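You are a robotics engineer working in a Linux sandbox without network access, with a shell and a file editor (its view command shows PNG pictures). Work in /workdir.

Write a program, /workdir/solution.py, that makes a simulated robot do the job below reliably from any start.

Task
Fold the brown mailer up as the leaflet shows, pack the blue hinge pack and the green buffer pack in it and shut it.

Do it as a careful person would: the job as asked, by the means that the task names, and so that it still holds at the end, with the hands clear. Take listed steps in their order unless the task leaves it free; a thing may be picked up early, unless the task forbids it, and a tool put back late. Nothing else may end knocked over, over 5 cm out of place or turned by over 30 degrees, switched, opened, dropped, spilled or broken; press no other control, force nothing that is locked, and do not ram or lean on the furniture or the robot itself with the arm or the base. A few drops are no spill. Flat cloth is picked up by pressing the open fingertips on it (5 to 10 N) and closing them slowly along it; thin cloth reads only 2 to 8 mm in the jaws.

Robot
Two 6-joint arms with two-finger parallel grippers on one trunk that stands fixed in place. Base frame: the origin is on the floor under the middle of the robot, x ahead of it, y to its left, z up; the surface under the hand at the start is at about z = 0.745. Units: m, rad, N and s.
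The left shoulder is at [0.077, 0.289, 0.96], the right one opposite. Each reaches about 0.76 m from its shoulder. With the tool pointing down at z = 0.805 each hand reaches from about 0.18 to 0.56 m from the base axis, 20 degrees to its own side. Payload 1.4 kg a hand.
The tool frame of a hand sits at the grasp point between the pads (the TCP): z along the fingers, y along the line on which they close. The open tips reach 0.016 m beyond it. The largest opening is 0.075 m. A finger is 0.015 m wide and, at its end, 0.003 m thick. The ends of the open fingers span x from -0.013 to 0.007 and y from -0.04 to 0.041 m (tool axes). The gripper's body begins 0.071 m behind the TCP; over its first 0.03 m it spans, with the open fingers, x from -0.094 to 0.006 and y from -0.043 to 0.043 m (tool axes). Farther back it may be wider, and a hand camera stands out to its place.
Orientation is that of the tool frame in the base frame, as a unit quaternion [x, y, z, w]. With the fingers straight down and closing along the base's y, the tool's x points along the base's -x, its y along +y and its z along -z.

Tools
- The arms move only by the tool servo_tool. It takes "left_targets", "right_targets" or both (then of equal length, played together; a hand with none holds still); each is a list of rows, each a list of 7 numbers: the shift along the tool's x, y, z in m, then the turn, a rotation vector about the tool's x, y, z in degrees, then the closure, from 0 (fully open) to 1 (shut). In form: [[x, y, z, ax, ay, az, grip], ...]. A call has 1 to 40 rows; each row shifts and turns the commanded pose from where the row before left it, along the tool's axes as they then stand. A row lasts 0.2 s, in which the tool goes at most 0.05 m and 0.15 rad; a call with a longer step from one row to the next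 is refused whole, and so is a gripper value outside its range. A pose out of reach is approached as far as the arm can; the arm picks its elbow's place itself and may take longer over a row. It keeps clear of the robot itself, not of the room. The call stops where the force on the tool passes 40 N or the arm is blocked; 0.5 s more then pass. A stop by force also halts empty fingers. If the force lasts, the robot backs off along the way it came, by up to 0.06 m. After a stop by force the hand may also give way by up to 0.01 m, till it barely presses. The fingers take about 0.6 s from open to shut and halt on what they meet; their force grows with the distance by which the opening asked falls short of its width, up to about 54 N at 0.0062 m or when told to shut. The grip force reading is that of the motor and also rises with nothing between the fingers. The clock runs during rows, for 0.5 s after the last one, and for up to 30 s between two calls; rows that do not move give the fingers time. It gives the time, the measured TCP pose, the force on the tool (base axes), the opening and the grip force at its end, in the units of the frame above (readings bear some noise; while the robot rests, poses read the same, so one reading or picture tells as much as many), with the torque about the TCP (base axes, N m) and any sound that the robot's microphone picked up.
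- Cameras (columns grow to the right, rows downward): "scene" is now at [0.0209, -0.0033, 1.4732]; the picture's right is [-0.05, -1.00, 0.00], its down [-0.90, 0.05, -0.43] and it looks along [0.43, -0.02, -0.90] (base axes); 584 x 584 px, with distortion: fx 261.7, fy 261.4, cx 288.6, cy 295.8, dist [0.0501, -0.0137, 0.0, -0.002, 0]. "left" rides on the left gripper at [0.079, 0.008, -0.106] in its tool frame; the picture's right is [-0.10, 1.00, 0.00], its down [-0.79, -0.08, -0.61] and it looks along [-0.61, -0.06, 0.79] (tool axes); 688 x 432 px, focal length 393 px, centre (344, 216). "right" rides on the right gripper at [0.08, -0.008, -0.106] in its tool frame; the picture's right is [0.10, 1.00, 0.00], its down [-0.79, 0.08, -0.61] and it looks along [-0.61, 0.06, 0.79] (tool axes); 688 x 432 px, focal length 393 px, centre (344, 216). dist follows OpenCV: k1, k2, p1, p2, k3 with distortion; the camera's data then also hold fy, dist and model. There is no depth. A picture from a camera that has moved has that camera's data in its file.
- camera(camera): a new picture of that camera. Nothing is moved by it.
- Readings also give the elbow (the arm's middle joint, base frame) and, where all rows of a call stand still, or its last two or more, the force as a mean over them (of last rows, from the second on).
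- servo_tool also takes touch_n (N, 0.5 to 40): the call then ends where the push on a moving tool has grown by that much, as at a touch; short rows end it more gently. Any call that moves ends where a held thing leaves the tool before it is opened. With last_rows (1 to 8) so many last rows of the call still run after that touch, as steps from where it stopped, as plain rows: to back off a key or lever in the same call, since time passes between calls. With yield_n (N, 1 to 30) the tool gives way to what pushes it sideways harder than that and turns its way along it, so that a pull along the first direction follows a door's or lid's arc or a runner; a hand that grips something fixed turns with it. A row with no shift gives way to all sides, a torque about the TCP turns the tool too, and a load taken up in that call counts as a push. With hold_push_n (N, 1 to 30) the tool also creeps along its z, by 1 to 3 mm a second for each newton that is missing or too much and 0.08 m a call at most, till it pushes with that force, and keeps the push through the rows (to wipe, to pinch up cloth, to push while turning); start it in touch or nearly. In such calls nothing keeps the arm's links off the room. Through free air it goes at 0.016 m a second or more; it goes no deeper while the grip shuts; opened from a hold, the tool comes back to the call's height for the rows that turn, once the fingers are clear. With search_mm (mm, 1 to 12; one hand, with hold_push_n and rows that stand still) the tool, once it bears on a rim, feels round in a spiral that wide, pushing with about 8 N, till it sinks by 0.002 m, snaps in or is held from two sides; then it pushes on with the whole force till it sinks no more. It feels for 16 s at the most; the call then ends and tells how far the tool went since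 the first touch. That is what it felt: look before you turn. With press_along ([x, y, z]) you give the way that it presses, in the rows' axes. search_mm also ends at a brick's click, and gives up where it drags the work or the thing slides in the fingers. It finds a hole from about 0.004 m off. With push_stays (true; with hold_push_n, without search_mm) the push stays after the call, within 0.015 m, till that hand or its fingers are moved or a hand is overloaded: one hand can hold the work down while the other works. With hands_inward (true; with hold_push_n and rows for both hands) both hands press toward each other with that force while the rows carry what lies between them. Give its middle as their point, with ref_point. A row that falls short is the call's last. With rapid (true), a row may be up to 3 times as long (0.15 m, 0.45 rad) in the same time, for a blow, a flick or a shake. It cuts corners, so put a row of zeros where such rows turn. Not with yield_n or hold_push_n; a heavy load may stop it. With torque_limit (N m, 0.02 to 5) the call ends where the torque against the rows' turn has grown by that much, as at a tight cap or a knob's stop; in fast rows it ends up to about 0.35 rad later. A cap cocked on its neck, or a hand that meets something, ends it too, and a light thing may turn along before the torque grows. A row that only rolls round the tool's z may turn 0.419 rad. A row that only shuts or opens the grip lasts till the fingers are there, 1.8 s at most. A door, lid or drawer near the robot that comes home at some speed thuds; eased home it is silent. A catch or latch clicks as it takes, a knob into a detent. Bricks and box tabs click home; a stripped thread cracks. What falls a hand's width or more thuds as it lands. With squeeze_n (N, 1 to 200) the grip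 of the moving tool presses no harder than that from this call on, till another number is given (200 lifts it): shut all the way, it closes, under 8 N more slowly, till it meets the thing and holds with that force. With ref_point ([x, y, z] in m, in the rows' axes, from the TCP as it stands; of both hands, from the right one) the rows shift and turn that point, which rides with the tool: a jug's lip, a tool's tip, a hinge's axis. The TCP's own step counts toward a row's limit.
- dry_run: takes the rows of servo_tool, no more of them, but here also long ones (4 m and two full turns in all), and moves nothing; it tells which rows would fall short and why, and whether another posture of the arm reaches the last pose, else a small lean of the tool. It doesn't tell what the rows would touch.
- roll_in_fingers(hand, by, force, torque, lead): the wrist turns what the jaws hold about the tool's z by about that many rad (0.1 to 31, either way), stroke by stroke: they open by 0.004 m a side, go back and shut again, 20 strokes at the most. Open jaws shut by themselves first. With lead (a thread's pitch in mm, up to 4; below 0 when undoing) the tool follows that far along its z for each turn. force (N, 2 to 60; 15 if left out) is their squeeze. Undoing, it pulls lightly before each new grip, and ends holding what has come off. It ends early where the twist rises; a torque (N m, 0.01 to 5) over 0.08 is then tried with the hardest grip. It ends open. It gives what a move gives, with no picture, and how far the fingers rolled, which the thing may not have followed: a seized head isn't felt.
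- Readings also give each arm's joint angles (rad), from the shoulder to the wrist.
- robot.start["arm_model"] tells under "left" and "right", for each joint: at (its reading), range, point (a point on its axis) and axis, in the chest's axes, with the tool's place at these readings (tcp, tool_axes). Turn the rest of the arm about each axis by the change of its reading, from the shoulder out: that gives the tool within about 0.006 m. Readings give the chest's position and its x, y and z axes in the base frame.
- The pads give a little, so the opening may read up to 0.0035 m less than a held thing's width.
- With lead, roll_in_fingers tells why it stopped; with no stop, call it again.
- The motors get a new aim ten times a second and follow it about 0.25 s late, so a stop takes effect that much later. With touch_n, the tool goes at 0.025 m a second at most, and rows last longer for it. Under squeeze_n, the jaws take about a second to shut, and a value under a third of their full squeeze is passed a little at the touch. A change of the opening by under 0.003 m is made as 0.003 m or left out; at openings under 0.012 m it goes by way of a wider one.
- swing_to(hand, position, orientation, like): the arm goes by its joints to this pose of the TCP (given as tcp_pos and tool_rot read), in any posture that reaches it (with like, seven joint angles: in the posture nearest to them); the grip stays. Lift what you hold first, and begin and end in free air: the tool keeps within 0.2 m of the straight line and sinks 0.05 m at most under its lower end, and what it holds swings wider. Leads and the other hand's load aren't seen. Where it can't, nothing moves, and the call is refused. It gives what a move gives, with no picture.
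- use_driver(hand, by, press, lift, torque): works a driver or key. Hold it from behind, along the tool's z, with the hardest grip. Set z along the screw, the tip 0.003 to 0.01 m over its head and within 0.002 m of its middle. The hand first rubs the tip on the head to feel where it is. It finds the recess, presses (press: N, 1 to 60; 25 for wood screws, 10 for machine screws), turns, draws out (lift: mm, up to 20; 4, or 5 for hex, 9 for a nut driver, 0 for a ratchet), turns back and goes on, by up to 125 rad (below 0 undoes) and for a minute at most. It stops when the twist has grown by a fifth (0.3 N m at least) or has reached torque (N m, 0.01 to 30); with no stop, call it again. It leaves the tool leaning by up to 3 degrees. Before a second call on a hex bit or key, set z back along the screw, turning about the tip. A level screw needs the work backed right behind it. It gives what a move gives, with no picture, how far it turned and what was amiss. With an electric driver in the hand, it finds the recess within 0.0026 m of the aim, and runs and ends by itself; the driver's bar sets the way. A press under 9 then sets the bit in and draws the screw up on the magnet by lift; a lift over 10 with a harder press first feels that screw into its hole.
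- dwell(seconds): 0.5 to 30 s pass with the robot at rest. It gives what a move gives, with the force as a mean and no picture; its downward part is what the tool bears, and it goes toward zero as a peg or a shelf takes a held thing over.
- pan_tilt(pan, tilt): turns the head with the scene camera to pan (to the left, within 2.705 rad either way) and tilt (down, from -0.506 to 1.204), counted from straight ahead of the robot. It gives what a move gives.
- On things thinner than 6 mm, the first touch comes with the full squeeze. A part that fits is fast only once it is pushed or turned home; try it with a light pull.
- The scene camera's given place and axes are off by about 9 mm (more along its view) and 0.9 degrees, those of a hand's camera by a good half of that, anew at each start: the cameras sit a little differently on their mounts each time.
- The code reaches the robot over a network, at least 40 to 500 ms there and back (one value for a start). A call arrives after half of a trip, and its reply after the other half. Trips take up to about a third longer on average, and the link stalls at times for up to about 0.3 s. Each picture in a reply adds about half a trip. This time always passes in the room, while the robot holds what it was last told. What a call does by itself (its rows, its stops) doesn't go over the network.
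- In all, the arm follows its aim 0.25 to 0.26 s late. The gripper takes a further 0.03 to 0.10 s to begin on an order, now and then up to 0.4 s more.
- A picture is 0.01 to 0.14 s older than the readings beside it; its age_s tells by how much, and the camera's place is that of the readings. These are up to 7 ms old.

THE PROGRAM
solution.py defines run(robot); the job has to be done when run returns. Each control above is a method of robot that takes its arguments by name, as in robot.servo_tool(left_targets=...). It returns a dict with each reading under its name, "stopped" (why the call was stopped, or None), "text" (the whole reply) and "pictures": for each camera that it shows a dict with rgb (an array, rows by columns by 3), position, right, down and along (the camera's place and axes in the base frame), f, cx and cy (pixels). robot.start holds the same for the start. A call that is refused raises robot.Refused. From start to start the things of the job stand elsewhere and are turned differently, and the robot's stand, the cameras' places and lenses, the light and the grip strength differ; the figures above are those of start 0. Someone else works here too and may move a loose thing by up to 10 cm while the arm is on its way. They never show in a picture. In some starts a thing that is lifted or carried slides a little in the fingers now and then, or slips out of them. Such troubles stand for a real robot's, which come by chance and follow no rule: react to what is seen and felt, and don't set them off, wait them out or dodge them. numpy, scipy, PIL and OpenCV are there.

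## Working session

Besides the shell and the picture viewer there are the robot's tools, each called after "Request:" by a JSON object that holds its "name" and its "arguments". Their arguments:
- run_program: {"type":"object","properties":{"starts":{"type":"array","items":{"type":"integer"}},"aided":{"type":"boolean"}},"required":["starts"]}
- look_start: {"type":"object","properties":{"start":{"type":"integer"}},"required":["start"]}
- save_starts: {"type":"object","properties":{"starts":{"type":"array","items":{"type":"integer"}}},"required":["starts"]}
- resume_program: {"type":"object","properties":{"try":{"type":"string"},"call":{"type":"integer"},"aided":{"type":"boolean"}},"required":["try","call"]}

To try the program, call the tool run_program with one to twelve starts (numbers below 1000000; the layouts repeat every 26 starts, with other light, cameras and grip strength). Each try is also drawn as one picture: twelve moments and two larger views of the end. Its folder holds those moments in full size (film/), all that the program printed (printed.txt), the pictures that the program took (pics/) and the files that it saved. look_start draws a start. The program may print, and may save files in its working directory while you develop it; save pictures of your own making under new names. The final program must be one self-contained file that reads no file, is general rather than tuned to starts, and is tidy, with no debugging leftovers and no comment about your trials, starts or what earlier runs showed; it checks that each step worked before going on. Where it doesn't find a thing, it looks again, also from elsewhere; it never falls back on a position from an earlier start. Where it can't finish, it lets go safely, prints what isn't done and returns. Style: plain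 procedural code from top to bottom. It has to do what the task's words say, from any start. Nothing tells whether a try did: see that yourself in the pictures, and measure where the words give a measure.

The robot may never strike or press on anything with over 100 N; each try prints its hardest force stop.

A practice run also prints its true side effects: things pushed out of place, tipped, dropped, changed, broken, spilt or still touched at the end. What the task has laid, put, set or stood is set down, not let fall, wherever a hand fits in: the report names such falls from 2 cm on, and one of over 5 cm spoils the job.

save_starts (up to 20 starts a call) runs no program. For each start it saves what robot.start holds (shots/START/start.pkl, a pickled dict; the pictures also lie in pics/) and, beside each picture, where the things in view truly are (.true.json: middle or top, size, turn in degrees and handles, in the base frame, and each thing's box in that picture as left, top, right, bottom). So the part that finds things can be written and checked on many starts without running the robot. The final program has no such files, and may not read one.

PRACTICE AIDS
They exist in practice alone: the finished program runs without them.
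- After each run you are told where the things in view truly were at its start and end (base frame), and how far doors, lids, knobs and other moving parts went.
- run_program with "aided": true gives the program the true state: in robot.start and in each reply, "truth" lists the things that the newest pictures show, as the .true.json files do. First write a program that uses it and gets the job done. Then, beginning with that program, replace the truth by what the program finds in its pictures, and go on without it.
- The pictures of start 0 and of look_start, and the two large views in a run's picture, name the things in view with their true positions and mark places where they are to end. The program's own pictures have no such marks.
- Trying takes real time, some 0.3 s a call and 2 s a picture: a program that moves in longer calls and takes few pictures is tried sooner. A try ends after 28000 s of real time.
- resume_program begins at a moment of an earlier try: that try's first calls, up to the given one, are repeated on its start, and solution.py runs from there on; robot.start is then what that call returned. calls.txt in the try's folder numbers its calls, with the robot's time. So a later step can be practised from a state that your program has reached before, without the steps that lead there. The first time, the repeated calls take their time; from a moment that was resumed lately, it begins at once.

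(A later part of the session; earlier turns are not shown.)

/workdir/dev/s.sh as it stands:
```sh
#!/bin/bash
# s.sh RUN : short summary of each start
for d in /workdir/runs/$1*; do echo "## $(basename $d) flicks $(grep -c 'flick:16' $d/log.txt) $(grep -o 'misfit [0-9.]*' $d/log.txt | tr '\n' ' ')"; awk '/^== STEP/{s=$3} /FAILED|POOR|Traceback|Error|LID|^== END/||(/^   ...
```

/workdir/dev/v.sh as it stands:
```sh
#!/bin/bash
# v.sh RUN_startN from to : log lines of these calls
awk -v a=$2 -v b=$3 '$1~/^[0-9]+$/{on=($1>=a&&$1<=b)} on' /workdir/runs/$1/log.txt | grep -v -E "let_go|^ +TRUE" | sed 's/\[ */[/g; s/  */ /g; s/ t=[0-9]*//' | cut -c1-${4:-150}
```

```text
truly, parts that move: brown mailer left front ear turns from 90 (shut) to 0 (open) degrees: -0 at the start, -3.5 to 123 on the way, 89.6 at the end; brown mailer right front ear turns from 90 (shut) to 0 (open) degrees: -0 at the start, -3.5 to 154 on the way, 89.6 at the end; brown mailer left outer wall turns from 90 (shut) to 0 (open) degrees: 0 at the start, -0.1 to 94.7 on the way, 89.6 at the end; brown mailer left wall top turns from 90 (shut) to 0 (open) degrees: 0 at the start, -0.2 to 91.4 on the way, 88.7 at the end; brown mailer left inner wall turns from 90 (shut) to 0 (open) degrees: 0 at the start, 0 to 105.4 on the way, 90.7 at the end; brown mailer front wall turns from 90 (shut) to 0 (open) degrees: 0 at the start, 0 to 137.1 on the way, 89.2 at the end; brown mailer right outer wall turns from 90 (shut) to 0 (open) degrees: 0 at the start, 0 to 90.4 on the way, 89.6 at the end; brown mailer right wall top turns from 90 (shut) to 0 (open) degrees: 0 at the start, 0 to 98.4 on the way, 89.5 at the end

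start 27: the program ran to its end; ended at 966 s after 430 calls; force stops 0; side effects: none; picture: runs/073_start27/film.png
truly, at the start (base frame, m): brown mailer middle [0.425, -0.025, 0.746], turned -90.0 degrees; blue hinge pack middle [0.486, 0.331, 0.755], turned 13.0 degrees; brown mailer inside top [0.429, -0.025, 0.748], turned -90.0 degrees; green buffer pack middle [0.475, -0.371, 0.754], turned -74.0 degrees; brown mailer right front ear middle [0.326, -0.16, 0.746], turned to -0.0 degrees (shut 90.0, open 0.0); brown mailer right outer wall middle [0.425, -0.167, 0.746], turned to 0.0 degrees (shut 90.0, open 0.0); brown mailer right wall top middle [0.425, -0.205, 0.746], turned to 0.0 degrees (shut 90.0, open 0.0); brown mailer right inner wall middle [0.425, -0.242, 0.746], turned to 0.0 degrees (shut 90.0, open 0.0); brown mailer front wall middle [0.325, -0.025, 0.746], turned to 0.0 degrees (shut 90.0, open 0.0); brown mailer right back ear middle [0.524, -0.16, 0.746], turned to 0.0 degrees (shut 90.0, open 0.0); brown mailer back wall middle [0.526, -0.025, 0.746], turned to -0.0 degrees (shut 90.0, open 0.0); brown mailer right lid wing middle [0.626, -0.148, 0.746], turned to 0.0 degrees (shut 90.0, open 0.0); brown mailer left front ear middle [0.326, 0.11, 0.746], turned to -0.0 degrees (shut 90.0, open 0.0); brown mailer left outer wall middle [0.425, 0.117, 0.746], turned to 0.0 degrees (shut 90.0, open 0.0); brown mailer lid middle [0.624, -0.025, 0.746], turned to 0.0 degrees (shut 90.0, open 0.0); brown mailer left inner wall middle [0.425, 0.192, 0.746], turned to 0.0 degrees (shut 90.0, open 0.0)
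truly, at the end (base frame, m): brown mailer middle [0.422, -0.022, 0.746], turned -93.0 degrees; blue hinge pack middle [0.428, 0.015, 0.758], turned 87.0 degrees; brown mailer inside top [0.426, -0.022, 0.748], turned -93.0 degrees; green buffer pack middle [0.475, -0.375, 0.754], turned -74.0 degrees; brown mailer left wall top middle [0.429, 0.083, 0.815], turned to 86.7 degrees (shut 90.0, open 0.0); brown mailer right lid wing middle [0.484, -0.148, 0.881], turned to 0.0 degrees (shut 90.0, open 0.0); brown mailer right wall top middle [0.416, -0.127, 0.815], turned to 89.0 degrees (shut 90.0, open 0.0); brown mailer left lid wing middle [0.499, 0.097, 0.881], turned to -1.4 degrees (shut 90.0, open 0.0); brown mailer left outer wall middle [0.429, 0.087, 0.781], turned to 89.6 degrees (shut 90.0, open 0.0); brown mailer right outer wall middle [0.416, -0.13, 0.781], turned to 89.6 degrees (shut 90.0, open 0.0); brown mailer left inner wall middle [0.428, 0.08, 0.781], turned to 92.7 degrees (shut 90.0, open 0.0); brown mailer right inner wall middle [0.416, -0.123, 0.781], turned to 90.4 degrees (shut 90.0, open 0.0); brown mailer front wall middle [0.356, -0.018, 0.78], turned to 89.3 degrees (shut 90.0, open 0.0); brown mailer tuck flap middle [0.493, -0.026, 0.975], turned to 0.0 degrees (shut 90.0, open 0.0); brown mailer lid middle [0.491, -0.026, 0.879], turned to -0.6 degrees (shut 90.0, open 0.0)
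truly, parts that move: brown mailer right front ear turns from 90 (shut) to 0 (open) degrees: -0 at the start, -3.8 to 152 on the way, 89.6 at the end; brown mailer right outer wall turns from 90 (shut) to 0 (open) degrees: 0 at the start, -0.1 to 90.4 on the way, 89.6 at the end; brown mailer right wall top turns from 90 (shut) to 0 (open) degrees: 0 at the start, 0 to 95.2 on the way, 89 at the end; brown mailer right inner wall turns from 90 (shut) to 0 (open) degrees: 0 at the start, 0 to 109.8 on the way, 90.4 at the end; brown mailer front wall turns from 90 (shut) to 0 (open) degrees: 0 at the start, 0 to 137.3 on the way, 89.3 at the end; brown mailer right back ear turns from 90 (shut) to 0 (open) degrees: 0 at the start, -11.7 to 159.1 on the way, 89.6 at the end; brown mailer back wall turns from 90 (shut) to 0 (open) degrees: -0 at the start, -0.1 to 141.6 on the way, 89.2 at the end; brown mailer right lid wing turns from 90 (shut) to 0 (open) degrees: 0 at the start, 0 to 0 on the way, 0 at the end
Not done, because the green buffer pack sits badly in the jaws: packing the green buffer pack, folding the tuck flap, folding in the left wing, folding in the right wing, tipping the lid, shutting the lid

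start 32: the program ran to its end; ended at 1188 s after 419 calls; force stops 0; side effects: none; picture: runs/073_start32/film.png
truly, at the start (base frame, m): brown mailer middle [0.375, -0.075, 0.746], turned -90.0 degrees; blue hinge pack middle [0.377, 0.276, 0.755], turned -119.0 degrees; brown mailer inside top [0.379, -0.075, 0.748], turned -90.0 degrees; green buffer pack middle [0.406, -0.422, 0.754], turned -82.0 degrees; brown mailer left front ear middle [0.276, 0.06, 0.746], turned to -0.0 degrees (shut 90.0, open 0.0); brown mailer left outer wall middle [0.375, 0.067, 0.746], turned to 0.0 degrees (shut 90.0, open 0.0); brown mailer left wall top middle [0.375, 0.105, 0.746], turned to 0.0 degrees (shut 90.0, open 0.0); brown mailer left inner wall middle [0.375, 0.142, 0.746], turned to 0.0 degrees (shut 90.0, open 0.0); brown mailer front wall middle [0.275, -0.075, 0.746], turned to 0.0 degrees (shut 90.0, open 0.0); brown mailer left back ear middle [0.474, 0.06, 0.746], turned to 0.0 degrees (shut 90.0, open 0.0); brown mailer back wall middle [0.476, -0.075, 0.746], turned to -0.0 degrees (shut 90.0, open 0.0); brown mailer left lid wing middle [0.576, 0.048, 0.746], turned to 0.0 degrees (shut 90.0, open 0.0); brown mailer right front ear middle [0.276, -0.21, 0.746], turned to -0.0 degrees (shut 90.0, open 0.0); brown mailer right inner wall middle [0.375, -0.292, 0.746], turned to 0.0 degrees (shut 90.0, open 0.0); brown mailer lid middle [0.574, -0.075, 0.746], turned to 0.0 degrees (shut 90.0, open 0.0); brown mailer right outer wall middle [0.375, -0.217, 0.746], turned to 0.0 degrees (shut 90.0, open 0.0)
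truly, at the end (base frame, m): brown mailer left wall top middle [0.41, 0.117, 0.815], turned to 86.7 degrees (shut 90.0, open 0.0); brown mailer right wall top middle [0.421, -0.093, 0.814], turned to 90.4 degrees (shut 90.0, open 0.0); brown mailer left outer wall middle [0.41, 0.12, 0.781], turned to 89.6 degrees (shut 90.0, open 0.0); brown mailer right outer wall middle [0.421, -0.097, 0.781], turned to 89.6 degrees (shut 90.0, open 0.0); brown mailer left inner wall middle [0.41, 0.113, 0.781], turned to 92.7 degrees (shut 90.0, open 0.0); brown mailer right inner wall middle [0.42, -0.09, 0.781], turned to 89.0 degrees (shut 90.0, open 0.0); brown mailer right lid wing middle [0.42, -0.085, 0.787], turned to 91.3 degrees (shut 90.0, open 0.0); brown mailer left lid wing middle [0.411, 0.107, 0.787], turned to 93.7 degrees (shut 90.0, open 0.0); brown mailer front wall middle [0.348, 0.008, 0.78], turned to 89.2 degrees (shut 90.0, open 0.0); brown mailer lid middle [0.416, 0.012, 0.812], turned to 90.9 degrees (shut 90.0, open 0.0)
truly, parts that move: brown mailer left front ear turns from 90 (shut) to 0 (open) degrees: -0 at the start, -3.4 to 124.2 on the way, 89.6 at the end; brown mailer left outer wall turns from 90 (shut) to 0 (open) degrees: 0 at the start, 0 to 95.3 on the way, 89.6 at the end; brown mailer left wall top turns from 90 (shut) to 0 (open) degrees: 0 at the start, -0.3 to 89.4 on the way, 86.7 at the end; brown mailer left inner wall turns from 90 (shut) to 0 (open) degrees: 0 at the start, 0 to 113.4 on the way, 92.7 at the end; brown mailer front wall turns from 90 (shut) to 0 (open) degrees: 0 at the start, 0 to 137 on the way, 89.2 at the end; brown mailer left back ear turns from 90 (shut) to 0 (open) degrees: 0 at the start, -14.9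 to 128.9 on the way, 89.6 at the end; brown mailer back wall turns from 90 (shut) to 0 (open) degrees: -0 at the start, -0.1 to 142.7 on the way, 91.1 at the end; brown mailer left lid wing turns from 90 (shut) to 0 (open) degrees: 0 at the start, -0.6 to 157.3 on the way, 93.7 at the end

start 26: the program ran to its end; ended at 1340 s after 440 calls; force stops 0; side effects: none; picture: runs/073_start26/film.png
truly, at the start (base frame, m): brown mailer middle [0.325, -0.025, 0.746], turned -90.0 degrees; blue hinge pack middle [0.34, 0.326, 0.755], turned 123.0 degrees; brown mailer inside top [0.329, -0.025, 0.748], turned -90.0 degrees; green buffer pack middle [0.307, -0.35, 0.754], turned -103.0 degrees; brown mailer left outer wall middle [0.325, 0.117, 0.746], turned to 0.0 degrees (shut 90.0, open 0.0); brown mailer left wall top middle [0.325, 0.155, 0.746], turned to 0.0 degrees (shut 90.0, open 0.0); brown mailer left inner wall middle [0.325, 0.192, 0.746], turned to 0.0 degrees (shut 90.0, open 0.0); brown mailer left front ear middle [0.226, 0.11, 0.746], turned to -0.0 degrees (shut 90.0, open 0.0); brown mailer left back ear middle [0.424, 0.11, 0.746], turned to 0.0 degrees (shut 90.0, open 0.0); brown mailer right outer wall middle [0.325, -0.167, 0.746], turned to 0.0 degrees (shut 90.0, open 0.0); brown mailer right wall top middle [0.325, -0.205, 0.746], turned to 0.0 degrees (shut 90.0, open 0.0); brown mailer front wall middle [0.225, -0.025, 0.746], turned to 0.0 degrees (shut 90.0, open 0.0); brown mailer right front ear middle [0.226, -0.16, 0.746], turned to -0.0 degrees (shut 90.0, open 0.0); brown mailer right inner wall middle [0.325, -0.242, 0.746], turned to 0.0 degrees (shut 90.0, open 0.0); brown mailer back wall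 middle [0.426, -0.025, 0.746], turned to -0.0 degrees (shut 90.0, open 0.0); brown mailer right back ear middle [0.424, -0.16, 0.746], turned to 0.0 degrees (shut 90.0, open 0.0)
truly, at the end (base frame, m): brown mailer left wall top middle [0.415, 0.107, 0.815], turned to 85.9 degrees (shut 90.0, open 0.0); brown mailer right wall top middle [0.42, -0.103, 0.815], turned to 90.0 degrees (shut 90.0, open 0.0); brown mailer left outer wall middle [0.415, 0.11, 0.781], turned to 89.6 degrees (shut 90.0, open 0.0); brown mailer right outer wall middle [0.42, -0.107, 0.781], turned to 89.6 degrees (shut 90.0, open 0.0); brown mailer left inner wall middle [0.415, 0.103, 0.781], turned to 93.5 degrees (shut 90.0, open 0.0); brown mailer right inner wall middle [0.42, -0.1, 0.781], turned to 89.4 degrees (shut 90.0, open 0.0); brown mailer right lid wing middle [0.42, -0.095, 0.787], turned to 89.7 degrees (shut 90.0, open 0.0); brown mailer left lid wing middle [0.416, 0.096, 0.787], turned to 95.0 degrees (shut 90.0, open 0.0); brown mailer front wall middle [0.351, 0.0, 0.78], turned to 89.2 degrees (shut 90.0, open 0.0); brown mailer lid middle [0.418, 0.002, 0.812], turned to 90.9 degrees (shut 90.0, open 0.0)
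truly, parts that move: brown mailer left outer wall turns from 90 (shut) to 0 (open) degrees: 0 at the start, -0.1 to 94.3 on the way, 89.6 at the end; brown mailer left wall top turns from 90 (shut) to 0 (open) degrees: 0 at the start, -0.3 to 89.1 on the way, 85.9 at the end; brown mailer left inner wall turns from 90 (shut) to 0 (open) degrees: 0 at the start, 0 to 113.3 on the way, 93.5 at the end; brown mailer left front ear turns from 90 (shut) to 0 (open) degrees: -0 at the start, -3.3 to 125.9 on the way, 89.6 at the end; brown mailer left back ear turns from 90 (shut) to 0 (open) degrees: 0 at the start, -14.1 to 128.7 on the way, 89.6 at the end; brown mailer right outer wall turns from 90 (shut) to 0 (open) degrees: 0 at the start, 0 to 90.4 on the way, 89.6 at the end; brown mailer right wall top turns from 90 (shut) to 0 (open) degrees: 0 at the start, 0 to 99 on the way, 90 at the end; brown mailer front wall turns from 90 (shut) to 0 (open) degrees: 0 at the start, 0 to 137 on the way, 89.2 at the end

start 28: the program ran to its end; ended at 1169 s after 443 calls; force stops 0; side effects: none; picture: runs/073_start28/film.png
truly, at the start (base frame, m): brown mailer middle [0.375, -0.025, 0.746], turned -90.0 degrees; blue hinge pack middle [0.44, 0.312, 0.755], turned 83.0 degrees; brown mailer inside top [0.379, -0.025, 0.748], turned -90.0 degrees; green buffer pack middle [0.389, -0.379, 0.754], turned -79.0 degrees; brown mailer right front ear middle [0.276, -0.16, 0.746], turned to -0.0 degrees (shut 90.0, open 0.0); brown mailer right outer wall middle [0.375, -0.167, 0.746], turned to 0.0 degrees (shut 90.0, open 0.0); brown mailer front wall middle [0.275, -0.025, 0.746], turned to 0.0 degrees (shut 90.0, open 0.0); brown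 mailer right wall top middle [0.375, -0.205, 0.746], turned to 0.0 degrees (shut 90.0, open 0.0); brown mailer right inner wall middle [0.375, -0.242, 0.746], turned to 0.0 degrees (shut 90.0, open 0.0); brown mailer left front ear middle [0.276, 0.11, 0.746], turned to -0.0 degrees (shut 90.0, open 0.0); brown mailer left outer wall middle [0.375, 0.117, 0.746], turned to 0.0 degrees (shut 90.0, open 0.0); brown mailer right back ear middle [0.474, -0.16, 0.746], turned to 0.0 degrees (shut 90.0, open 0.0); brown mailer left wall top middle [0.375, 0.155, 0.746], turned to 0.0 degrees (shut 90.0, open 0.0); brown mailer left inner wall middle [0.375, 0.192, 0.746], turned to 0.0 degrees (shut 90.0, open 0.0); brown mailer back wall middle [0.476, -0.025, 0.746], turned to -0.0 degrees (shut 90.0, open 0.0); brown mailer left back ear middle [0.474, 0.11, 0.746], turned to 0.0 degrees (shut 90.0, open 0.0)
truly, at the end (base frame, m): brown mailer left wall top middle [0.413, 0.103, 0.815], turned to 86.6 degrees (shut 90.0, open 0.0); brown mailer right wall top middle [0.416, -0.107, 0.815], turned to 88.9 degrees (shut 90.0, open 0.0); brown mailer right front ear middle [0.379, -0.108, 0.78], turned to 89.6 degrees (shut 90.0, open 0.0); brown mailer left outer wall middle [0.413, 0.106, 0.781], turned to 89.6 degrees (shut 90.0, open 0.0); brown mailer right outer wall middle [0.416, -0.111, 0.781], turned to 89.6 degrees (shut 90.0, open 0.0); brown mailer left inner wall middle [0.413, 0.099, 0.781], turned to 92.8 degrees (shut 90.0, open 0.0); brown mailer left lid wing middle [0.413, 0.093, 0.787], turned to 93.0 degrees (shut 90.0, open 0.0); brown mailer right inner wall middle [0.416, -0.104, 0.781], turned to 90.5 degrees (shut 90.0, open 0.0); brown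 mailer right lid wing middle [0.416, -0.099, 0.787], turned to 89.4 degrees (shut 90.0, open 0.0); brown mailer front wall middle [0.348, -0.003, 0.78], turned to 89.3 degrees (shut 90.0, open 0.0); brown mailer lid middle [0.415, -0.002, 0.812], turned to 90.9 degrees (shut 90.0, open 0.0)
truly, parts that move: brown mailer right front ear turns from 90 (shut) to 0 (open) degrees: -0 at the start, -3.6 to 154.3 on the way, 89.6 at the end; brown mailer right outer wall turns from 90 (shut) to 0 (open) degrees: 0 at the start, 0 to 90.4 on the way, 89.6 at the end; brown mailer front wall turns from 90 (shut) to 0 (open) degrees: 0 at the start, 0 to 137.2 on the way, 89.3 at the end; brown mailer right wall top turns from 90 (shut) to 0 (open) degrees: 0 at the start, 0 to 99.2 on the way, 88.9 at the end; brown mailer right inner wall turns from 90 (shut) to 0 (open) degrees: 0 at the start, 0 to 111.3 on the way, 90.5 at the end; brown mailer left front ear turns from 90 (shut) to 0 (open) degrees: -0 at the start, -3.6 to 126.3 on the way, 89.6 at the end; brown mailer left outer wall turns from 90 (shut) to 0 (open) degrees: 0 at the start, 0 to 95.2 on the way, 89.6 at the end; brown mailer right back ear turns from 90 (shut) to 0 (open) degrees: 0 at the start, -0.8 to 152.8 on the way, 89.6 at the end

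start 29: the program ran to its end; ended at 1206 s after 412 calls; force stops 0; side effects: none; picture: runs/073_start29/film.png
truly, at the start (base frame, m): brown mailer middle [0.375, 0.025, 0.746], turned -90.0 degrees; blue hinge pack middle [0.428, 0.361, 0.755], turned -105.0 degrees; brown mailer inside top [0.379, 0.025, 0.748], turned -90.0 degrees; green buffer pack middle [0.412, -0.336, 0.754], turned -91.0 degrees; brown mailer left wall top middle [0.375, 0.205, 0.746], turned to 0.0 degrees (shut 90.0, open 0.0); brown mailer left inner wall middle [0.375, 0.242, 0.746], turned to 0.0 degrees (shut 90.0, open 0.0); brown mailer left outer wall middle [0.375, 0.167, 0.746], turned to 0.0 degrees (shut 90.0, open 0.0); brown mailer right front ear middle [0.276, -0.11, 0.746], turned to -0.0 degrees (shut 90.0, open 0.0); brown mailer left front ear middle [0.276, 0.16, 0.746], turned to -0.0 degrees (shut 90.0, open 0.0); brown mailer front wall middle [0.275, 0.025, 0.746], turned to 0.0 degrees (shut 90.0, open 0.0); brown mailer right outer wall middle [0.375, -0.117, 0.746], turned to 0.0 degrees (shut 90.0, open 0.0); brown mailer left back ear middle [0.474, 0.16, 0.746], turned to 0.0 degrees (shut 90.0, open 0.0); brown mailer right wall top middle [0.375, -0.155, 0.746], turned to 0.0 degrees (shut 90.0, open 0.0); brown mailer right inner wall middle [0.375, -0.192, 0.746], turned to 0.0 degrees (shut 90.0, open 0.0); brown mailer right back ear middle [0.474, -0.11, 0.746], turned to 0.0 degrees (shut 90.0, open 0.0); brown mailer back wall middle [0.476, 0.025, 0.746], turned to -0.0 degrees (shut 90.0, open 0.0)
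truly, at the end (base frame, m): brown mailer left wall top middle [0.402, 0.101, 0.815], turned to 90.2 degrees (shut 90.0, open 0.0); brown mailer right wall top middle [0.407, -0.109, 0.815], turned to 85.5 degrees (shut 90.0, open 0.0); brown mailer left outer wall middle [0.402, 0.104, 0.781], turned to 89.6 degrees (shut 90.0, open 0.0); brown mailer right outer wall middle [0.407, -0.113, 0.781], turned to 89.6 degrees (shut 90.0, open 0.0); brown mailer left inner wall middle [0.402, 0.097, 0.781], turned to 89.2 degrees (shut 90.0, open 0.0); brown mailer left lid wing middle [0.402, 0.092, 0.787], turned to 92.3 degrees (shut 90.0, open 0.0); brown mailer right inner wall middle [0.407, -0.106, 0.782], turned to 93.9 degrees (shut 90.0, open 0.0); brown mailer right lid wing middle [0.407, -0.1, 0.787], turned to 92.8 degrees (shut 90.0, open 0.0); brown mailer front wall middle [0.337, -0.006, 0.78], turned to 89.3 degrees (shut 90.0, open 0.0); brown mailer lid middle [0.405, -0.004, 0.812], turned to 90.9 degrees (shut 90.0, open 0.0)
truly, parts that move: brown mailer left wall top turns from 90 (shut) to 0 (open) degrees: 0 at the start, 0 to 97.2 on the way, 90.2 at the end; brown mailer left inner wall turns from 90 (shut) to 0 (open) degrees: 0 at the start, 0 to 108.8 on the way, 89.2 at the end; brown mailer left outer wall turns from 90 (shut) to 0 (open) degrees: 0 at the start, 0 to 90.4 on the way, 89.6 at the end; brown mailer right front ear turns from 90 (shut) to 0 (open) degrees: -0 at the start, -3.4 to 122.1 on the way, 89.6 at the end; brown mailer left front ear turns from 90 (shut) to 0 (open) degrees: -0 at the start, -3.4 to 151.9 on the way, 89.6 at the end; brown mailer front wall turns from 90 (shut) to 0 (open) degrees: 0 at the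 start, 0 to 137 on the way, 89.3 at the end; brown mailer right outer wall turns from 90 (shut) to 0 (open) degrees: 0 at the start, 0 to 94.6 on the way, 89.6 at the end; brown mailer left back ear turns from 90 (shut) to 0 (open) degrees: 0 at the start, -1.1 to 155.8 on the way, 89.6 at the end

start 30: the program ran to its end; ended at 1200 s after 440 calls; force stops 0; side effects: none; picture: runs/073_start30/film.png
truly, at the start (base frame, m): brown mailer middle [0.325, 0.075, 0.746], turned -90.0 degrees; blue hinge pack middle [0.386, 0.435, 0.755], turned -170.0 degrees; brown mailer inside top [0.329, 0.075, 0.748], turned -90.0 degrees; green buffer pack middle [0.31, -0.275, 0.754], turned -87.0 degrees; brown mailer left wall top middle [0.325, 0.255, 0.746], turned to 0.0 degrees (shut 90.0, open 0.0); brown mailer right front ear middle [0.226, -0.06, 0.746], turned to -0.0 degrees (shut 90.0, open 0.0); brown mailer left inner wall middle [0.325, 0.292, 0.746], turned to 0.0 degrees (shut 90.0, open 0.0); brown mailer right outer wall middle [0.325, -0.067, 0.746], turned to 0.0 degrees (shut 90.0, open 0.0); brown mailer left outer wall middle [0.325, 0.217, 0.746], turned to 0.0 degrees (shut 90.0, open 0.0); brown mailer right wall top middle [0.325, -0.105, 0.746], turned to 0.0 degrees (shut 90.0, open 0.0); brown mailer left front ear middle [0.226, 0.21, 0.746], turned to -0.0 degrees (shut 90.0, open 0.0); brown mailer right inner wall middle [0.325, -0.142, 0.746], turned to 0.0 degrees (shut 90.0, open 0.0); brown mailer front wall middle [0.225, 0.075, 0.746], turned to 0.0 degrees (shut 90.0, open 0.0); brown mailer left back ear middle [0.424, 0.21, 0.746], turned to 0.0 degrees (shut 90.0, open 0.0); brown mailer right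 back ear middle [0.424, -0.06, 0.746], turned to 0.0 degrees (shut 90.0, open 0.0); brown mailer back wall middle [0.426, 0.075, 0.746], turned to -0.0 degrees (shut 90.0, open 0.0)
truly, at the end (base frame, m): brown mailer left wall top middle [0.427, 0.104, 0.814], turned to 90.8 degrees (shut 90.0, open 0.0); brown mailer right wall top middle [0.43, -0.106, 0.815], turned to 86.7 degrees (shut 90.0, open 0.0); brown mailer left outer wall middle [0.427, 0.108, 0.781], turned to 89.6 degrees (shut 90.0, open 0.0); brown mailer left inner wall middle [0.427, 0.101, 0.781], turned to 88.6 degrees (shut 90.0, open 0.0); brown mailer left lid wing middle [0.427, 0.096, 0.787], turned to 89.8 degrees (shut 90.0, open 0.0); brown mailer right outer wall middle [0.43, -0.109, 0.781], turned to 89.6 degrees (shut 90.0, open 0.0); brown mailer right inner wall middle [0.43, -0.102, 0.781], turned to 92.7 degrees (shut 90.0, open 0.0); brown mailer right lid wing middle [0.43, -0.098, 0.787], turned to 89.3 degrees (shut 90.0, open 0.0); brown mailer front wall middle [0.361, -0.002, 0.78], turned to 89.2 degrees (shut 90.0, open 0.0); brown mailer lid middle [0.428, -0.001, 0.812], turned to 90.9 degrees (shut 90.0, open 0.0)
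truly, parts that move: brown mailer left wall top turns from 90 (shut) to 0 (open) degrees: 0 at the start, 0 to 98.8 on the way, 90.8 at the end; brown mailer right front ear turns from 90 (shut) to 0 (open) degrees: -0 at the start, -4.2 to 124.3 on the way, 89.6 at the end; brown mailer left inner wall turns from 90 (shut) to 0 (open) degrees: 0 at the start, 0 to 108.7 on the way, 88.6 at the end; brown mailer right outer wall turns from 90 (shut) to 0 (open) degrees: 0 at the start, -0.1 to 95 on the way, 89.6 at the end; brown mailer left outer wall turns from 90 (shut) to 0 (open) degrees: 0 at the start, 0 to 90.4 on the way, 89.6 at the end; brown mailer right wall top turns from 90 (shut) to 0 (open) degrees: 0 at the start, -0.2 to 90.1 on the way, 86.7 at the end; brown mailer left front ear turns from 90 (shut) to 0 (open) degrees: -0 at the start, -4.2 to 155.1 on the way, 89.6 at the end; brown mailer right inner wall turns from 90 (shut) to 0 (open) degrees: 0 at the start, 0 to 111.5 on the way, 92.7 at the end

start 31: the program ran to its end; ended at 1155 s after 446 calls; force stops 0; side effects: none; picture: runs/073_start31/film.png
truly, at the start (base frame, m): brown mailer middle [0.292, 0.075, 0.746], turned -90.0 degrees; blue hinge pack middle [0.351, 0.436, 0.755], turned 17.0 degrees; brown mailer inside top [0.296, 0.075, 0.748], turned -90.0 degrees; green buffer pack middle [0.305, -0.242, 0.754], turned -79.0 degrees; brown mailer right outer wall middle [0.291, -0.067, 0.746], turned to 0.0 degrees (shut 90.0, open 0.0); brown mailer right front ear middle [0.192, -0.059, 0.746], turned to -0.0 degrees (shut 90.0, open 0.0); brown mailer right wall top middle [0.291, -0.104, 0.746], turned to 0.0 degrees (shut 90.0,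 open 0.0); brown mailer right inner wall middle [0.29, -0.141, 0.746], turned to 0.0 degrees (shut 90.0, open 0.0); brown mailer front wall middle [0.191, 0.076, 0.746], turned to 0.0 degrees (shut 90.0, open 0.0); brown mailer left wall top middle [0.292, 0.255, 0.746], turned to 0.0 degrees (shut 90.0, open 0.0); brown mailer right back ear middle [0.39, -0.06, 0.746], turned to 0.0 degrees (shut 90.0, open 0.0); brown mailer left inner wall middle [0.293, 0.292, 0.746], turned to 0.0 degrees (shut 90.0, open 0.0); brown mailer left outer wall middle [0.292, 0.218, 0.746], turned to 0.0 degrees (shut 90.0, open 0.0); brown mailer left back ear middle [0.391, 0.21, 0.746], turned to 0.0 degrees (shut 90.0, open 0.0); brown mailer back wall middle [0.392, 0.075, 0.746], turned to -0.0 degrees (shut 90.0, open 0.0); brown mailer left front ear middle [0.193, 0.211, 0.746], turned to -0.0 degrees (shut 90.0, open 0.0)
truly, at the end (base frame, m): brown mailer left wall top middle [0.405, 0.101, 0.815], turned to 89.8 degrees (shut 90.0, open 0.0); brown mailer right wall top middle [0.403, -0.109, 0.815], turned to 86.2 degrees (shut 90.0, open 0.0); brown mailer left outer wall middle [0.405, 0.105, 0.781], turned to 89.6 degrees (shut 90.0, open 0.0); brown mailer left inner wall middle [0.405, 0.098, 0.781], turned to 89.6 degrees (shut 90.0, open 0.0); brown mailer left lid wing middle [0.405, 0.092, 0.787], turned to 92.2 degrees (shut 90.0, open 0.0); brown mailer right outer wall middle [0.403, -0.112, 0.781], turned to 89.6 degrees (shut 90.0, open 0.0); brown mailer right inner wall middle [0.403, -0.105, 0.781], turned to 93.2 degrees (shut 90.0, open 0.0); brown mailer right lid wing middle [0.403, -0.1, 0.787], turned to 91.7 degrees (shut 90.0, open 0.0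); brown mailer front wall middle [0.337, -0.003, 0.78], turned to 89.3 degrees (shut 90.0, open 0.0); brown mailer lid middle [0.404, -0.004, 0.812], turned to 90.9 degrees (shut 90.0, open 0.0)
truly, parts that move: brown mailer right outer wall turns from 90 (shut) to 0 (open) degrees: 0 at the start, -0.1 to 95.1 on the way, 89.6 at the end; brown mailer right front ear turns from 90 (shut) to 0 (open) degrees: -0 at the start, -3.7 to 125.5 on the way, 89.6 at the end; brown mailer right wall top turns from 90 (shut) to 0 (open) degrees: 0 at the start, -0.3 to 90.3 on the way, 86.2 at the end; brown mailer right inner wall turns from 90 (shut) to 0 (open) degrees: 0 at the start, 0 to 109.8 on the way, 93.2 at the end; brown mailer front wall turns from 90 (shut) to 0 (open) degrees: 0 at the start, 0 to 137.2 on the way, 89.3 at the end; brown mailer left wall top turns from 90 (shut) to 0 (open) degrees: 0 at the start, 0 to 98.3 on the way, 89.8 at the end; brown mailer right back ear turns from 90 (shut) to 0 (open) degrees: 0 at the start, -15.4 to 128.4 on the way, 89.6 at the end; brown mailer left inner wall turns from 90 (shut) to 0 (open) degrees: 0 at the start, 0 to 107.5 on the way, 89.6 at the end

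start 33: the program ran to its end; ended at 1000 s after 380 calls; force stops 0; side effects: none; picture: runs/073_start33/film.png
truly, at the start (base frame, m): brown mailer middle [0.425, 0.025, 0.746], turned -90.0 degrees; blue hinge pack middle [0.427, 0.366, 0.755], turned -179.0 degrees; brown mailer inside top [0.429, 0.025, 0.748], turned -90.0 degrees; green buffer pack middle [0.433, -0.329, 0.754], turned -121.0 degrees; brown mailer right front ear middle [0.326, -0.11, 0.746], turned to -0.0 degrees (shut 90.0, open 0.0); brown mailer left front ear middle [0.326, 0.16, 0.746], turned to -0.0 degrees (shut 90.0, open 0.0); brown mailer front wall middle [0.325, 0.025, 0.746], turned to 0.0 degrees (shut 90.0, open 0.0); brown mailer right outer wall middle [0.425, -0.117, 0.746], turned to 0.0 degrees (shut 90.0, open 0.0); brown mailer right wall top middle [0.425, -0.155, 0.746], turned to 0.0 degrees (shut 90.0, open 0.0); brown mailer left outer wall middle [0.425, 0.167, 0.746], turned to 0.0 degrees (shut 90.0, open 0.0); brown mailer right inner wall middle [0.425, -0.192, 0.746], turned to 0.0 degrees (shut 90.0, open 0.0); brown mailer left wall top middle [0.425, 0.205, 0.746], turned to 0.0 degrees (shut 90.0, open 0.0); brown mailer left inner wall middle [0.425, 0.242, 0.746], turned to 0.0 degrees (shut 90.0, open 0.0); brown mailer right back ear middle [0.524, -0.11, 0.746], turned to 0.0 degrees (shut 90.0, open 0.0); brown mailer left back ear middle [0.524, 0.16, 0.746], turned to 0.0 degrees (shut 90.0, open 0.0); brown mailer back wall middle [0.526, 0.025, 0.746], turned to -0.0 degrees (shut 90.0, open 0.0)
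truly, at the end (base frame, m): brown mailer middle [0.422, -0.004, 0.746], turned -90.0 degrees; blue hinge pack middle [0.418, 0.364, 0.755], turned -178.0 degrees; brown mailer inside top [0.426, -0.004, 0.748], turned -90.0 degrees; green buffer pack middle [0.433, -0.329, 0.754], turned -121.0 degrees; brown mailer right wall top middle [0.422, -0.109, 0.815], turned to 86.7 degrees (shut 90.0, open 0.0); brown mailer right lid wing middle [0.49, -0.126, 0.881], turned to -1.1 degrees (shut 90.0, open 0.0); brown mailer left lid wing middle [0.489, 0.119, 0.881], turned to 0.0 degrees (shut 90.0, open 0.0); brown mailer left wall top middle [0.421, 0.102, 0.815], turned to 89.4 degrees (shut 90.0, open 0.0); brown mailer right outer wall middle [0.422, -0.112, 0.781], turned to 89.6 degrees (shut 90.0, open 0.0); brown mailer left outer wall middle [0.421, 0.105, 0.781], turned to 89.6 degrees (shut 90.0, open 0.0); brown mailer right inner wall middle [0.422, -0.105, 0.781], turned to 92.7 degrees (shut 90.0, open 0.0); brown mailer left inner wall middle [0.421, 0.098, 0.781], turned to 90.0 degrees (shut 90.0, open 0.0); brown mailer front wall middle [0.355, -0.004, 0.78], turned to 89.3 degrees (shut 90.0, open 0.0); brown mailer tuck flap middle [0.491, -0.003, 0.975], turned to -0.0 degrees (shut 90.0, open 0.0); brown mailer lid middle [0.49, -0.003, 0.879], turned to 0.1 degrees (shut 90.0, open 0.0)
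truly, parts that move: brown mailer right front ear turns from 90 (shut) to 0 (open) degrees: -0 at the start, -3.1 to 123.1 on the way, 89.6 at the end; brown mailer left front ear turns from 90 (shut) to 0 (open) degrees: -0 at the start, -3.1 to 153.3 on the way, 89.6 at the end; brown mailer front wall turns from 90 (shut) to 0 (open) degrees: 0 at the start, 0 to 136.8 on the way, 89.3 at the end; brown mailer right outer wall turns from 90 (shut) to 0 (open) degrees: 0 at the start, 0 to 95.5 on the way, 89.6 at the end; brown mailer right wall top turns from 90 (shut) to 0 (open) degrees: 0 at the start, -0.2 to 90.3 on the way, 86.7 at the end; brown mailer left outer wall turns from 90 (shut) to 0 (open) degrees: 0 at the start, 0 to 90.4 on the way, 89.6 at the end; brown mailer right inner wall turns from 90 (shut) to 0 (open) degrees: 0 at the start, 0 to 113.3 on the way, 92.7 at the end; brown mailer left wall top turns from 90 (shut) to 0 (open) degrees: 0 at the start, 0 to 94.1 on the way, 89.4 at the end
Not done, because the blue hinge pack sits badly in the jaws: packing the blue hinge pack, packing the green buffer pack, folding the tuck flap, folding in the left wing, folding in the right wing, tipping the lid, shutting the lid

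start 35: the program ran to its end; ended at 1280 s after 479 calls; force stops 0; side effects: none; picture: runs/073_start35/film.png
truly, at the start (base frame, m): brown mailer middle [0.425, -0.025, 0.746], turned -90.0 degrees; blue hinge pack middle [0.4, 0.334, 0.755], turned 59.0 degrees; brown mailer inside top [0.429, -0.025, 0.748], turned -90.0 degrees; green buffer pack middle [0.457, -0.368, 0.754], turned -97.0 degrees; brown mailer right front ear middle [0.326, -0.16, 0.746], turned to -0.0 degrees (shut 90.0, open 0.0); brown mailer right outer wall middle [0.425, -0.167, 0.746], turned to 0.0 degrees (shut 90.0, open 0.0); brown mailer right wall top middle [0.425, -0.205, 0.746], turned to 0.0 degrees (shut 90.0, open 0.0); brown mailer right inner wall middle [0.425, -0.242, 0.746], turned to 0.0 degrees (shut 90.0, open 0.0); brown mailer left front ear middle [0.326, 0.11, 0.746], turned to -0.0 degrees (shut 90.0, open 0.0); brown mailer front wall middle [0.325, -0.025, 0.746], turned to 0.0 degrees (shut 90.0, open 0.0); brown mailer left outer wall middle [0.425, 0.117, 0.746], turned to 0.0 degrees (shut 90.0, open 0.0); brown mailer left wall top middle [0.425, 0.155, 0.746], turned to 0.0 degrees (shut 90.0, open 0.0); brown mailer left inner wall middle [0.425, 0.192, 0.746], turned to 0.0 degrees (shut 90.0, open 0.0); brown mailer right back ear middle [0.524, -0.16, 0.746], turned to 0.0 degrees (shut 90.0, open 0.0); brown mailer back wall middle [0.526, -0.025, 0.746], turned to -0.0 degrees (shut 90.0, open 0.0); brown mailer left back ear middle [0.524, 0.11, 0.746], turned to 0.0 degrees (shut 90.0, open 0.0)
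truly, at the end (base frame, m): brown mailer left wall top middle [0.44, 0.091, 0.814], turned to 91.2 degrees (shut 90.0, open 0.0); brown mailer right wall top middle [0.417, -0.119, 0.815], turned to 89.0 degrees (shut 90.0, open 0.0); brown mailer left outer wall middle [0.44, 0.094, 0.781], turned to 89.6 degrees (shut 90.0, open 0.0); brown mailer left inner wall middle [0.439, 0.087, 0.781], turned to 88.2 degrees (shut 90.0, open 0.0); brown mailer right outer wall middle [0.417, -0.122, 0.781], turned to 89.6 degrees (shut 90.0, open 0.0); brown mailer left lid wing middle [0.439, 0.083, 0.787], turned to 89.7 degrees (shut 90.0, open 0.0); brown mailer right inner wall middle [0.418, -0.115, 0.781], turned to 90.4 degrees (shut 90.0, open 0.0); brown mailer right lid wing middle [0.418, -0.111, 0.787], turned to 89.1 degrees (shut 90.0, open 0.0); brown mailer front wall middle [0.362, -0.007, 0.78], turned to 89.2 degrees (shut 90.0, open 0.0); brown mailer lid middle [0.429, -0.014, 0.812], turned to 90.9 degrees (shut 90.0, open 0.0)
truly, parts that move: brown mailer right front ear turns from 90 (shut) to 0 (open) degrees: -0 at the start, -2.3 to 150.8 on the way, 89.6 at the end; brown mailer right outer wall turns from 90 (shut) to 0 (open) degrees: 0 at the start, 0 to 90.4 on the way, 89.6 at the end; brown mailer right wall top turns from 90 (shut) to 0 (open) degrees: 0 at the start, 0 to 93.7 on the way, 89 at the end; brown mailer right inner wall turns from 90 (shut) to 0 (open) degrees: 0 at the start, 0 to 110.8 on the way, 90.4 at the end; brown mailer left front ear turns from 90 (shut) to 0 (open) degrees: -0 at the start, -2.3 to 122.6 on the way, 89.6 at the end; brown mailer front wall turns from 90 (shut) to 0 (open) degrees: 0 at the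 start, 0 to 136.2 on the way, 89.2 at the end; brown mailer left outer wall turns from 90 (shut) to 0 (open) degrees: 0 at the start, -0.1 to 95.6 on the way, 89.6 at the end; brown mailer left wall top turns from 90 (shut) to 0 (open) degrees: 0 at the start, -0.1 to 91.3 on the way, 91.2 at the end
```

```bash
cd /workdir; dev/s.sh 073
```

```text
## 073_start26 flicks 3 misfit 0.97 
  [13] 417 LID 43 true 42.0
  [14] 440 LID 87 true 90.9
  [14] == END t=1340 box [1 1 0] -0 B=91 F=89 Lid=91 Tuck=89 lI=94 lO=90 lT=86 lW=95 lbe=90 lfe=90 rI=89 rO=90 rT=90 rW=90 rbe=90 rfe=90
## 073_start27 flicks 4 misfit 1.06 
  [8]   ! 313 stopped in row 22 (left hand): the held thing left the tool; the commanded pose is now the measured one []
  [8] 317 FAILED the blue hinge pack is not in the jaws
  [9] 351 FAILED the green buffer pack sits badly in the jaws
  [9] 368 FAILED the green buffer pack sits badly in the jaws
  [9] 387 FAILED the green buffer pack sits badly in the jaws
  [9] 404 FAILED the green buffer pack sits badly in the jaws
  [9] 421 FAILED the green buffer pack sits badly in the jaws
  [9] == END t=966 box [-1  0  0] 0 B=89 F=89 Lid=-1 lI=93 lO=90 lT=87 lW=-1 lbe=90 lfe=90 rI=90 rO=90 rT=89 rbe=90 rfe=90
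## 073_start28 flicks 3 misfit 1.07 
  [12]   ! 389 stopped in row 5 (right hand): the held thing left the tool; the commanded pose is now the measured one []
  [13] 420 LID 43 true 41.9
  [14] 443 LID 87 true 90.9
  [14] == END t=1169 box [0 1 0] 0 B=91 F=89 Lid=91 Tuck=89 lI=93 lO=90 lT=87 lW=93 lbe=90 lfe=90 rI=90 rO=90 rT=89 rW=89 rbe=90 rfe=90
## 073_start29 flicks 3 misfit 1.21 
  [13] 389 LID 39 true 40.3
  [14] 412 LID 87 true 90.9
  [14] == END t=1206 box [-1  0  0] -0 B=91 F=89 Lid=91 Tuck=89 lI=89 lO=90 lT=90 lW=92 lbe=90 lfe=90 rI=94 rO=90 rT=86 rW=93 rbe=90 rfe=90
## 073_start30 flicks 3 misfit 0.92 
  [13] 417 LID 41 true 40.9
  [14] 440 LID 91 true 90.9
  [14] == END t=1200 box [-1 -2  0] -0 B=91 F=89 Lid=91 Tuck=89 lI=89 lO=90 lT=91 lW=90 lbe=90 lfe=90 rI=93 rO=90 rT=87 rW=89 rbe=90 rfe=90
## 073_start31 flicks 4 misfit 1.01 
  [13] 423 LID 39 true 40.1
  [14] 446 LID 91 true 90.9
  [14] == END t=1155 box [-1 -3  0] 0 B=91 F=89 Lid=91 Tuck=89 lI=90 lO=90 lT=90 lW=92 lbe=90 lfe=90 rI=93 rO=90 rT=86 rW=92 rbe=90 rfe=90
## 073_start32 flicks 4 misfit 0.98 
  [13] 396 LID 43 true 42.5
  [14] 419 LID 87 true 90.9
  [14] == END t=1188 box [-1  1  0] 0 B=91 F=89 Lid=91 Tuck=89 lI=93 lO=90 lT=87 lW=94 lbe=90 lfe=90 rI=89 rO=90 rT=90 rW=91 rbe=90 rfe=90
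## 073_start33 flicks 4 misfit 1.23 
  [8] 301 FAILED the blue hinge pack sits badly in the jaws
  [8] 318 FAILED the blue hinge pack sits badly in the jaws
  [8] 337 FAILED the blue hinge pack sits badly in the jaws
  [8] 354 FAILED the blue hinge pack sits badly in the jaws
  [8] 371 FAILED the blue hinge pack sits badly in the jaws
  [8] == END t=1000 box [ 0 -1  0] -0 B=89 F=89 lI=90 lO=90 lT=89 lbe=90 lfe=90 rI=93 rO=90 rT=87 rW=-1 rbe=90 rfe=90
## 073_start35 flicks 4 misfit 1.32 
  [8] 302 FAILED the blue hinge pack is not in the jaws
  [12]   ! 402 stopped in row 5 (right hand): the held thing left the tool; the commanded pose is now the measured one []
  [13] 433 LID 43 true 40.6
  [14]   ! 437 stopped in row 5 (left hand): the arm was blocked (hand on something outside); the commanded pose is now the measured one []
  [14]   ! 441 stopped in row 7 (left hand): the arm was blocked (hand on something outside); the commanded pose is now the measured one []
  [14]   ! 445 stopped in row 7 (left hand): the arm was blocked (hand on something outside); the commanded pose is now the measured one []
  [14] 479 LID 87 true 90.9
  [14] == END t=1280 box [-1  0  0] 0 B=91 F=89 Lid=91 Tuck=89 lI=88 lO=90 lT=91 lW=90 lbe=90 lfe=90 rI=90 rO=90 rT=89 rW=89 rbe=90 rfe=90
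## 073_start39 flicks 4 misfit 1.29 
  [8]   ! 310 stopped in row 13 (left hand): the held thing left the tool; the commanded pose is now the measured one []
  [8] 314 FAILED the blue hinge pack is not in the jaws
  [13] 455 LID 41 true 40.2
  [14] 478 LID 85 true 90.9
  [14] == END t=1220 box [ 0 -2  0] 0 B=91 F=89 Lid=91 Tuck=89 lI=89 lO=90 lT=90 lW=89 lbe=90 lfe=90 rI=92 rO=90 rT=88 rW=93 rbe=90 rfe=90
## 073_start46 flicks 4 misfit 1.06 
  [13] 412 LID 41 true 40.8
  [14] 435 LID 87 true 90.9
  [14] == END t=1196 box [0 0 0] 1 B=91 F=89 Lid=91 Tuck=89 lI=91 lO=90 lT=89 lW=92 lbe=90 lfe=90 rI=90 rO=90 rT=90 rW=92 rbe=90 rfe=90
## 073_start50 flicks 27 misfit 1.22 
  [1]   ! 180  ["right hand out of reach, approached as far as the arm can: row 1 (row 1: the arm can't take that pose from this posture; short by 0.012 m and 0.0 rad)"]
  [1] 205 FAILED the back ear is not in the jaws
  [1] 252 FAILED the back ear is not in the jaws
  [1]   ! 260 stopped in row 4 (right hand): the arm was blocked; the commanded pose is now the measured one []
  [1] 305 FAILED the back ear is not in the jaws
  [1]   ! 313 stopped in row 4 (right hand): the arm was blocked; the commanded pose is now the measured one []
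  [1] 358 FAILED the back ear is not in the jaws
  [1]   ! 366 stopped in row 4 (right hand): the arm was blocked; the commanded pose is now the measured one []
  [1] 411 FAILED the back ear is not in the jaws
  [1] == END t=894 box [0 0 0] 0 rbe=31
```

```bash
cd /workdir; dev/v.sh 073_start27 345 368 150 | grep -v "let_go\|TRUE"; dev/v.sh 073_start33 295 302 150| grep -v "let_go\|TRUE"; grep -h "PACK.*None" runs/073*/log.txt | cut -c1-100 | sort | uniq -c | head -20
```

```text
345 SURVEY search_pack:3 at 421 -4 0.2 moved 0 0 q=0.91 miss=460 extra=0 F=88 B=89 Lid=1 
345 PACK green buffer pack scene [495.7 -347.3 17.2] true (array([493.8, -348.8, 752.8]), 19, 0)
345 SPOT green [66.4 -339.3] true [72. -345.2 8. ] 19 0
346 r look_closely:5 [45 350 84] e [0 -3 -1] 0 F [-1 0 1] op 75 | box [-1 0 0] 0 
347 PACK green buffer pack right [494. -350.4 19.6] true (array([493.8, -348.8, 752.8]), 19, 0)
348 r take_pack:2 [72 346 37] e [0 -1 0] 0 F [0 -1 2] op 75 | box [-1 0 0] 0 
349 r take_pack:3 [71 346 7] e [-1 -1 0] 0 F [0 0 0] op 75 | box [-1 0 0] 0 
350 r take_pack:4 [70 346 6] e [-2 -1 -1] 0 F [0 0 1] op 49 | box [-1 0 0] 0 
351 PACK green buffer pack right None true (array([494.9, -349.7, 753.8]), 19, 0)
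351 FAILED the green buffer pack sits badly in the jaws
361 SURVEY pack:2 at 421 -4 0.1 moved -0 -0 q=0.91 miss=461 extra=0 F=88 B=89 Lid=1 
361 SPOT green [67.4 -340.1] true [73.6 -346. 8. ] 19 0
361 SPOT blue [6.9 38.3] true [3. 37.5 12. ] 180 0
362 SURVEY search_pack:3 at 421 -4 0.1 moved 0 -0 q=0.90 miss=460 extra=0 F=88 B=89 Lid=1 
362 PACK green buffer pack scene [496.5 -348.4 17. ] true (array([494.9, -349.7, 752.8]), 19, 0)
362 SPOT green [66.8 -340. ] true [73.1 -345.9 8. ] 19 0
363 r look_closely:5 [45 353 84] e [-1 0 -1] 0 F [0 0 0] op 75 | box [-1 0 0] 0 
364 PACK green buffer pack right [493.8 -351.3 19.8] true (array([494.9, -349.7, 752.8]), 19, 0)
365 r take_pack:2 [71 347 38] e [-1 -1 1] 0 F [-2 2 1] op 75 | box [-1 0 0] 0 
366 r take_pack:3 [70 347 8] e [-2 0 1] 0 F [0 0 1] op 75 | box [-1 0 0] 0 
367 r take_pack:4 [68 347 5] e [-4 -1 -2] 0 F [-1 0 0] op 49 | box [-1 0 0] 0 
368 PACK green buffer pack right None true (array([494.9, -349.7, 753.8]), 19, 0)
368 FAILED the green buffer pack sits badly in the jaws
295 SURVEY search_pack:3 at 418 -1 0.4 moved -0 0 q=0.93 miss=2 extra=1 F=88 B=89 Lid=1 
295 PACK blue hinge pack scene [423.8 364.2 94.3] true (array([422.7, 366.5, 753.5]), 93, 0)
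295 SPOT blue [3.6 360.8] true [7.8 367.1 9. ] -87 0
296 l look_closely:5 [8 394 85] e [1 -1 0] 0 F [0 0 1] op 75 | box [0 -1 0] -0 
297 PACK blue hinge pack left [421.9 368. 93.2] true (array([422.7, 366.5, 753.5]), 93, 0)
298 l take_pack:2 [6 370 36] e [-1 2 -1] 0 F [-1 -2 0] op 75 | box [0 -1 0] -0 
299 l take_pack:3 [5 370 7] e [-2 1 0] 0 F [1 1 0] op 75 | box [0 -1 0] -0 
300 l take_pack:4 [5 368 5] e [-3 -1 -2] 1 F [0 0 1] op 54 | box [0 -1 0] -0 
301 PACK blue hinge pack left None true (array([421.7, 366.5, 754.5]), 93, 0)
301 FAILED the blue hinge pack sits badly in the jaws
      1 301 PACK blue hinge pack left None true (array([421.7, 366.5, 754.5]), 93, 0)
      1 318 PACK blue hinge pack left None true (array([421.7, 366.5, 754.5]), 93, 0)
      1 337 PACK blue hinge pack left None true (array([420.7, 366.5, 754.5]), 93, 0)
      1 351 PACK green buffer pack right None true (array([ 494.9, -349.7,  753.8]), 19, 0)
      1 354 PACK blue hinge pack left None true (array([416.7, 366.5, 754.5]), 93, 0)
      1 368 PACK green buffer pack right None true (array([ 494.9, -349.7,  753.8]), 19, 0)
      1 371 PACK blue hinge pack left None true (array([414.7, 366.5, 754.5]), 93, 0)
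      1 387 PACK green buffer pack right None true (array([ 494. , -351.8,  753.8]), 19, 0)
      1 404 PACK green buffer pack right None true (array([ 494.1, -352.8,  753.8]), 20, 0)
      1 421 PACK green buffer pack right None true (array([ 495.1, -353.7,  753.8]), 19, 0)
```

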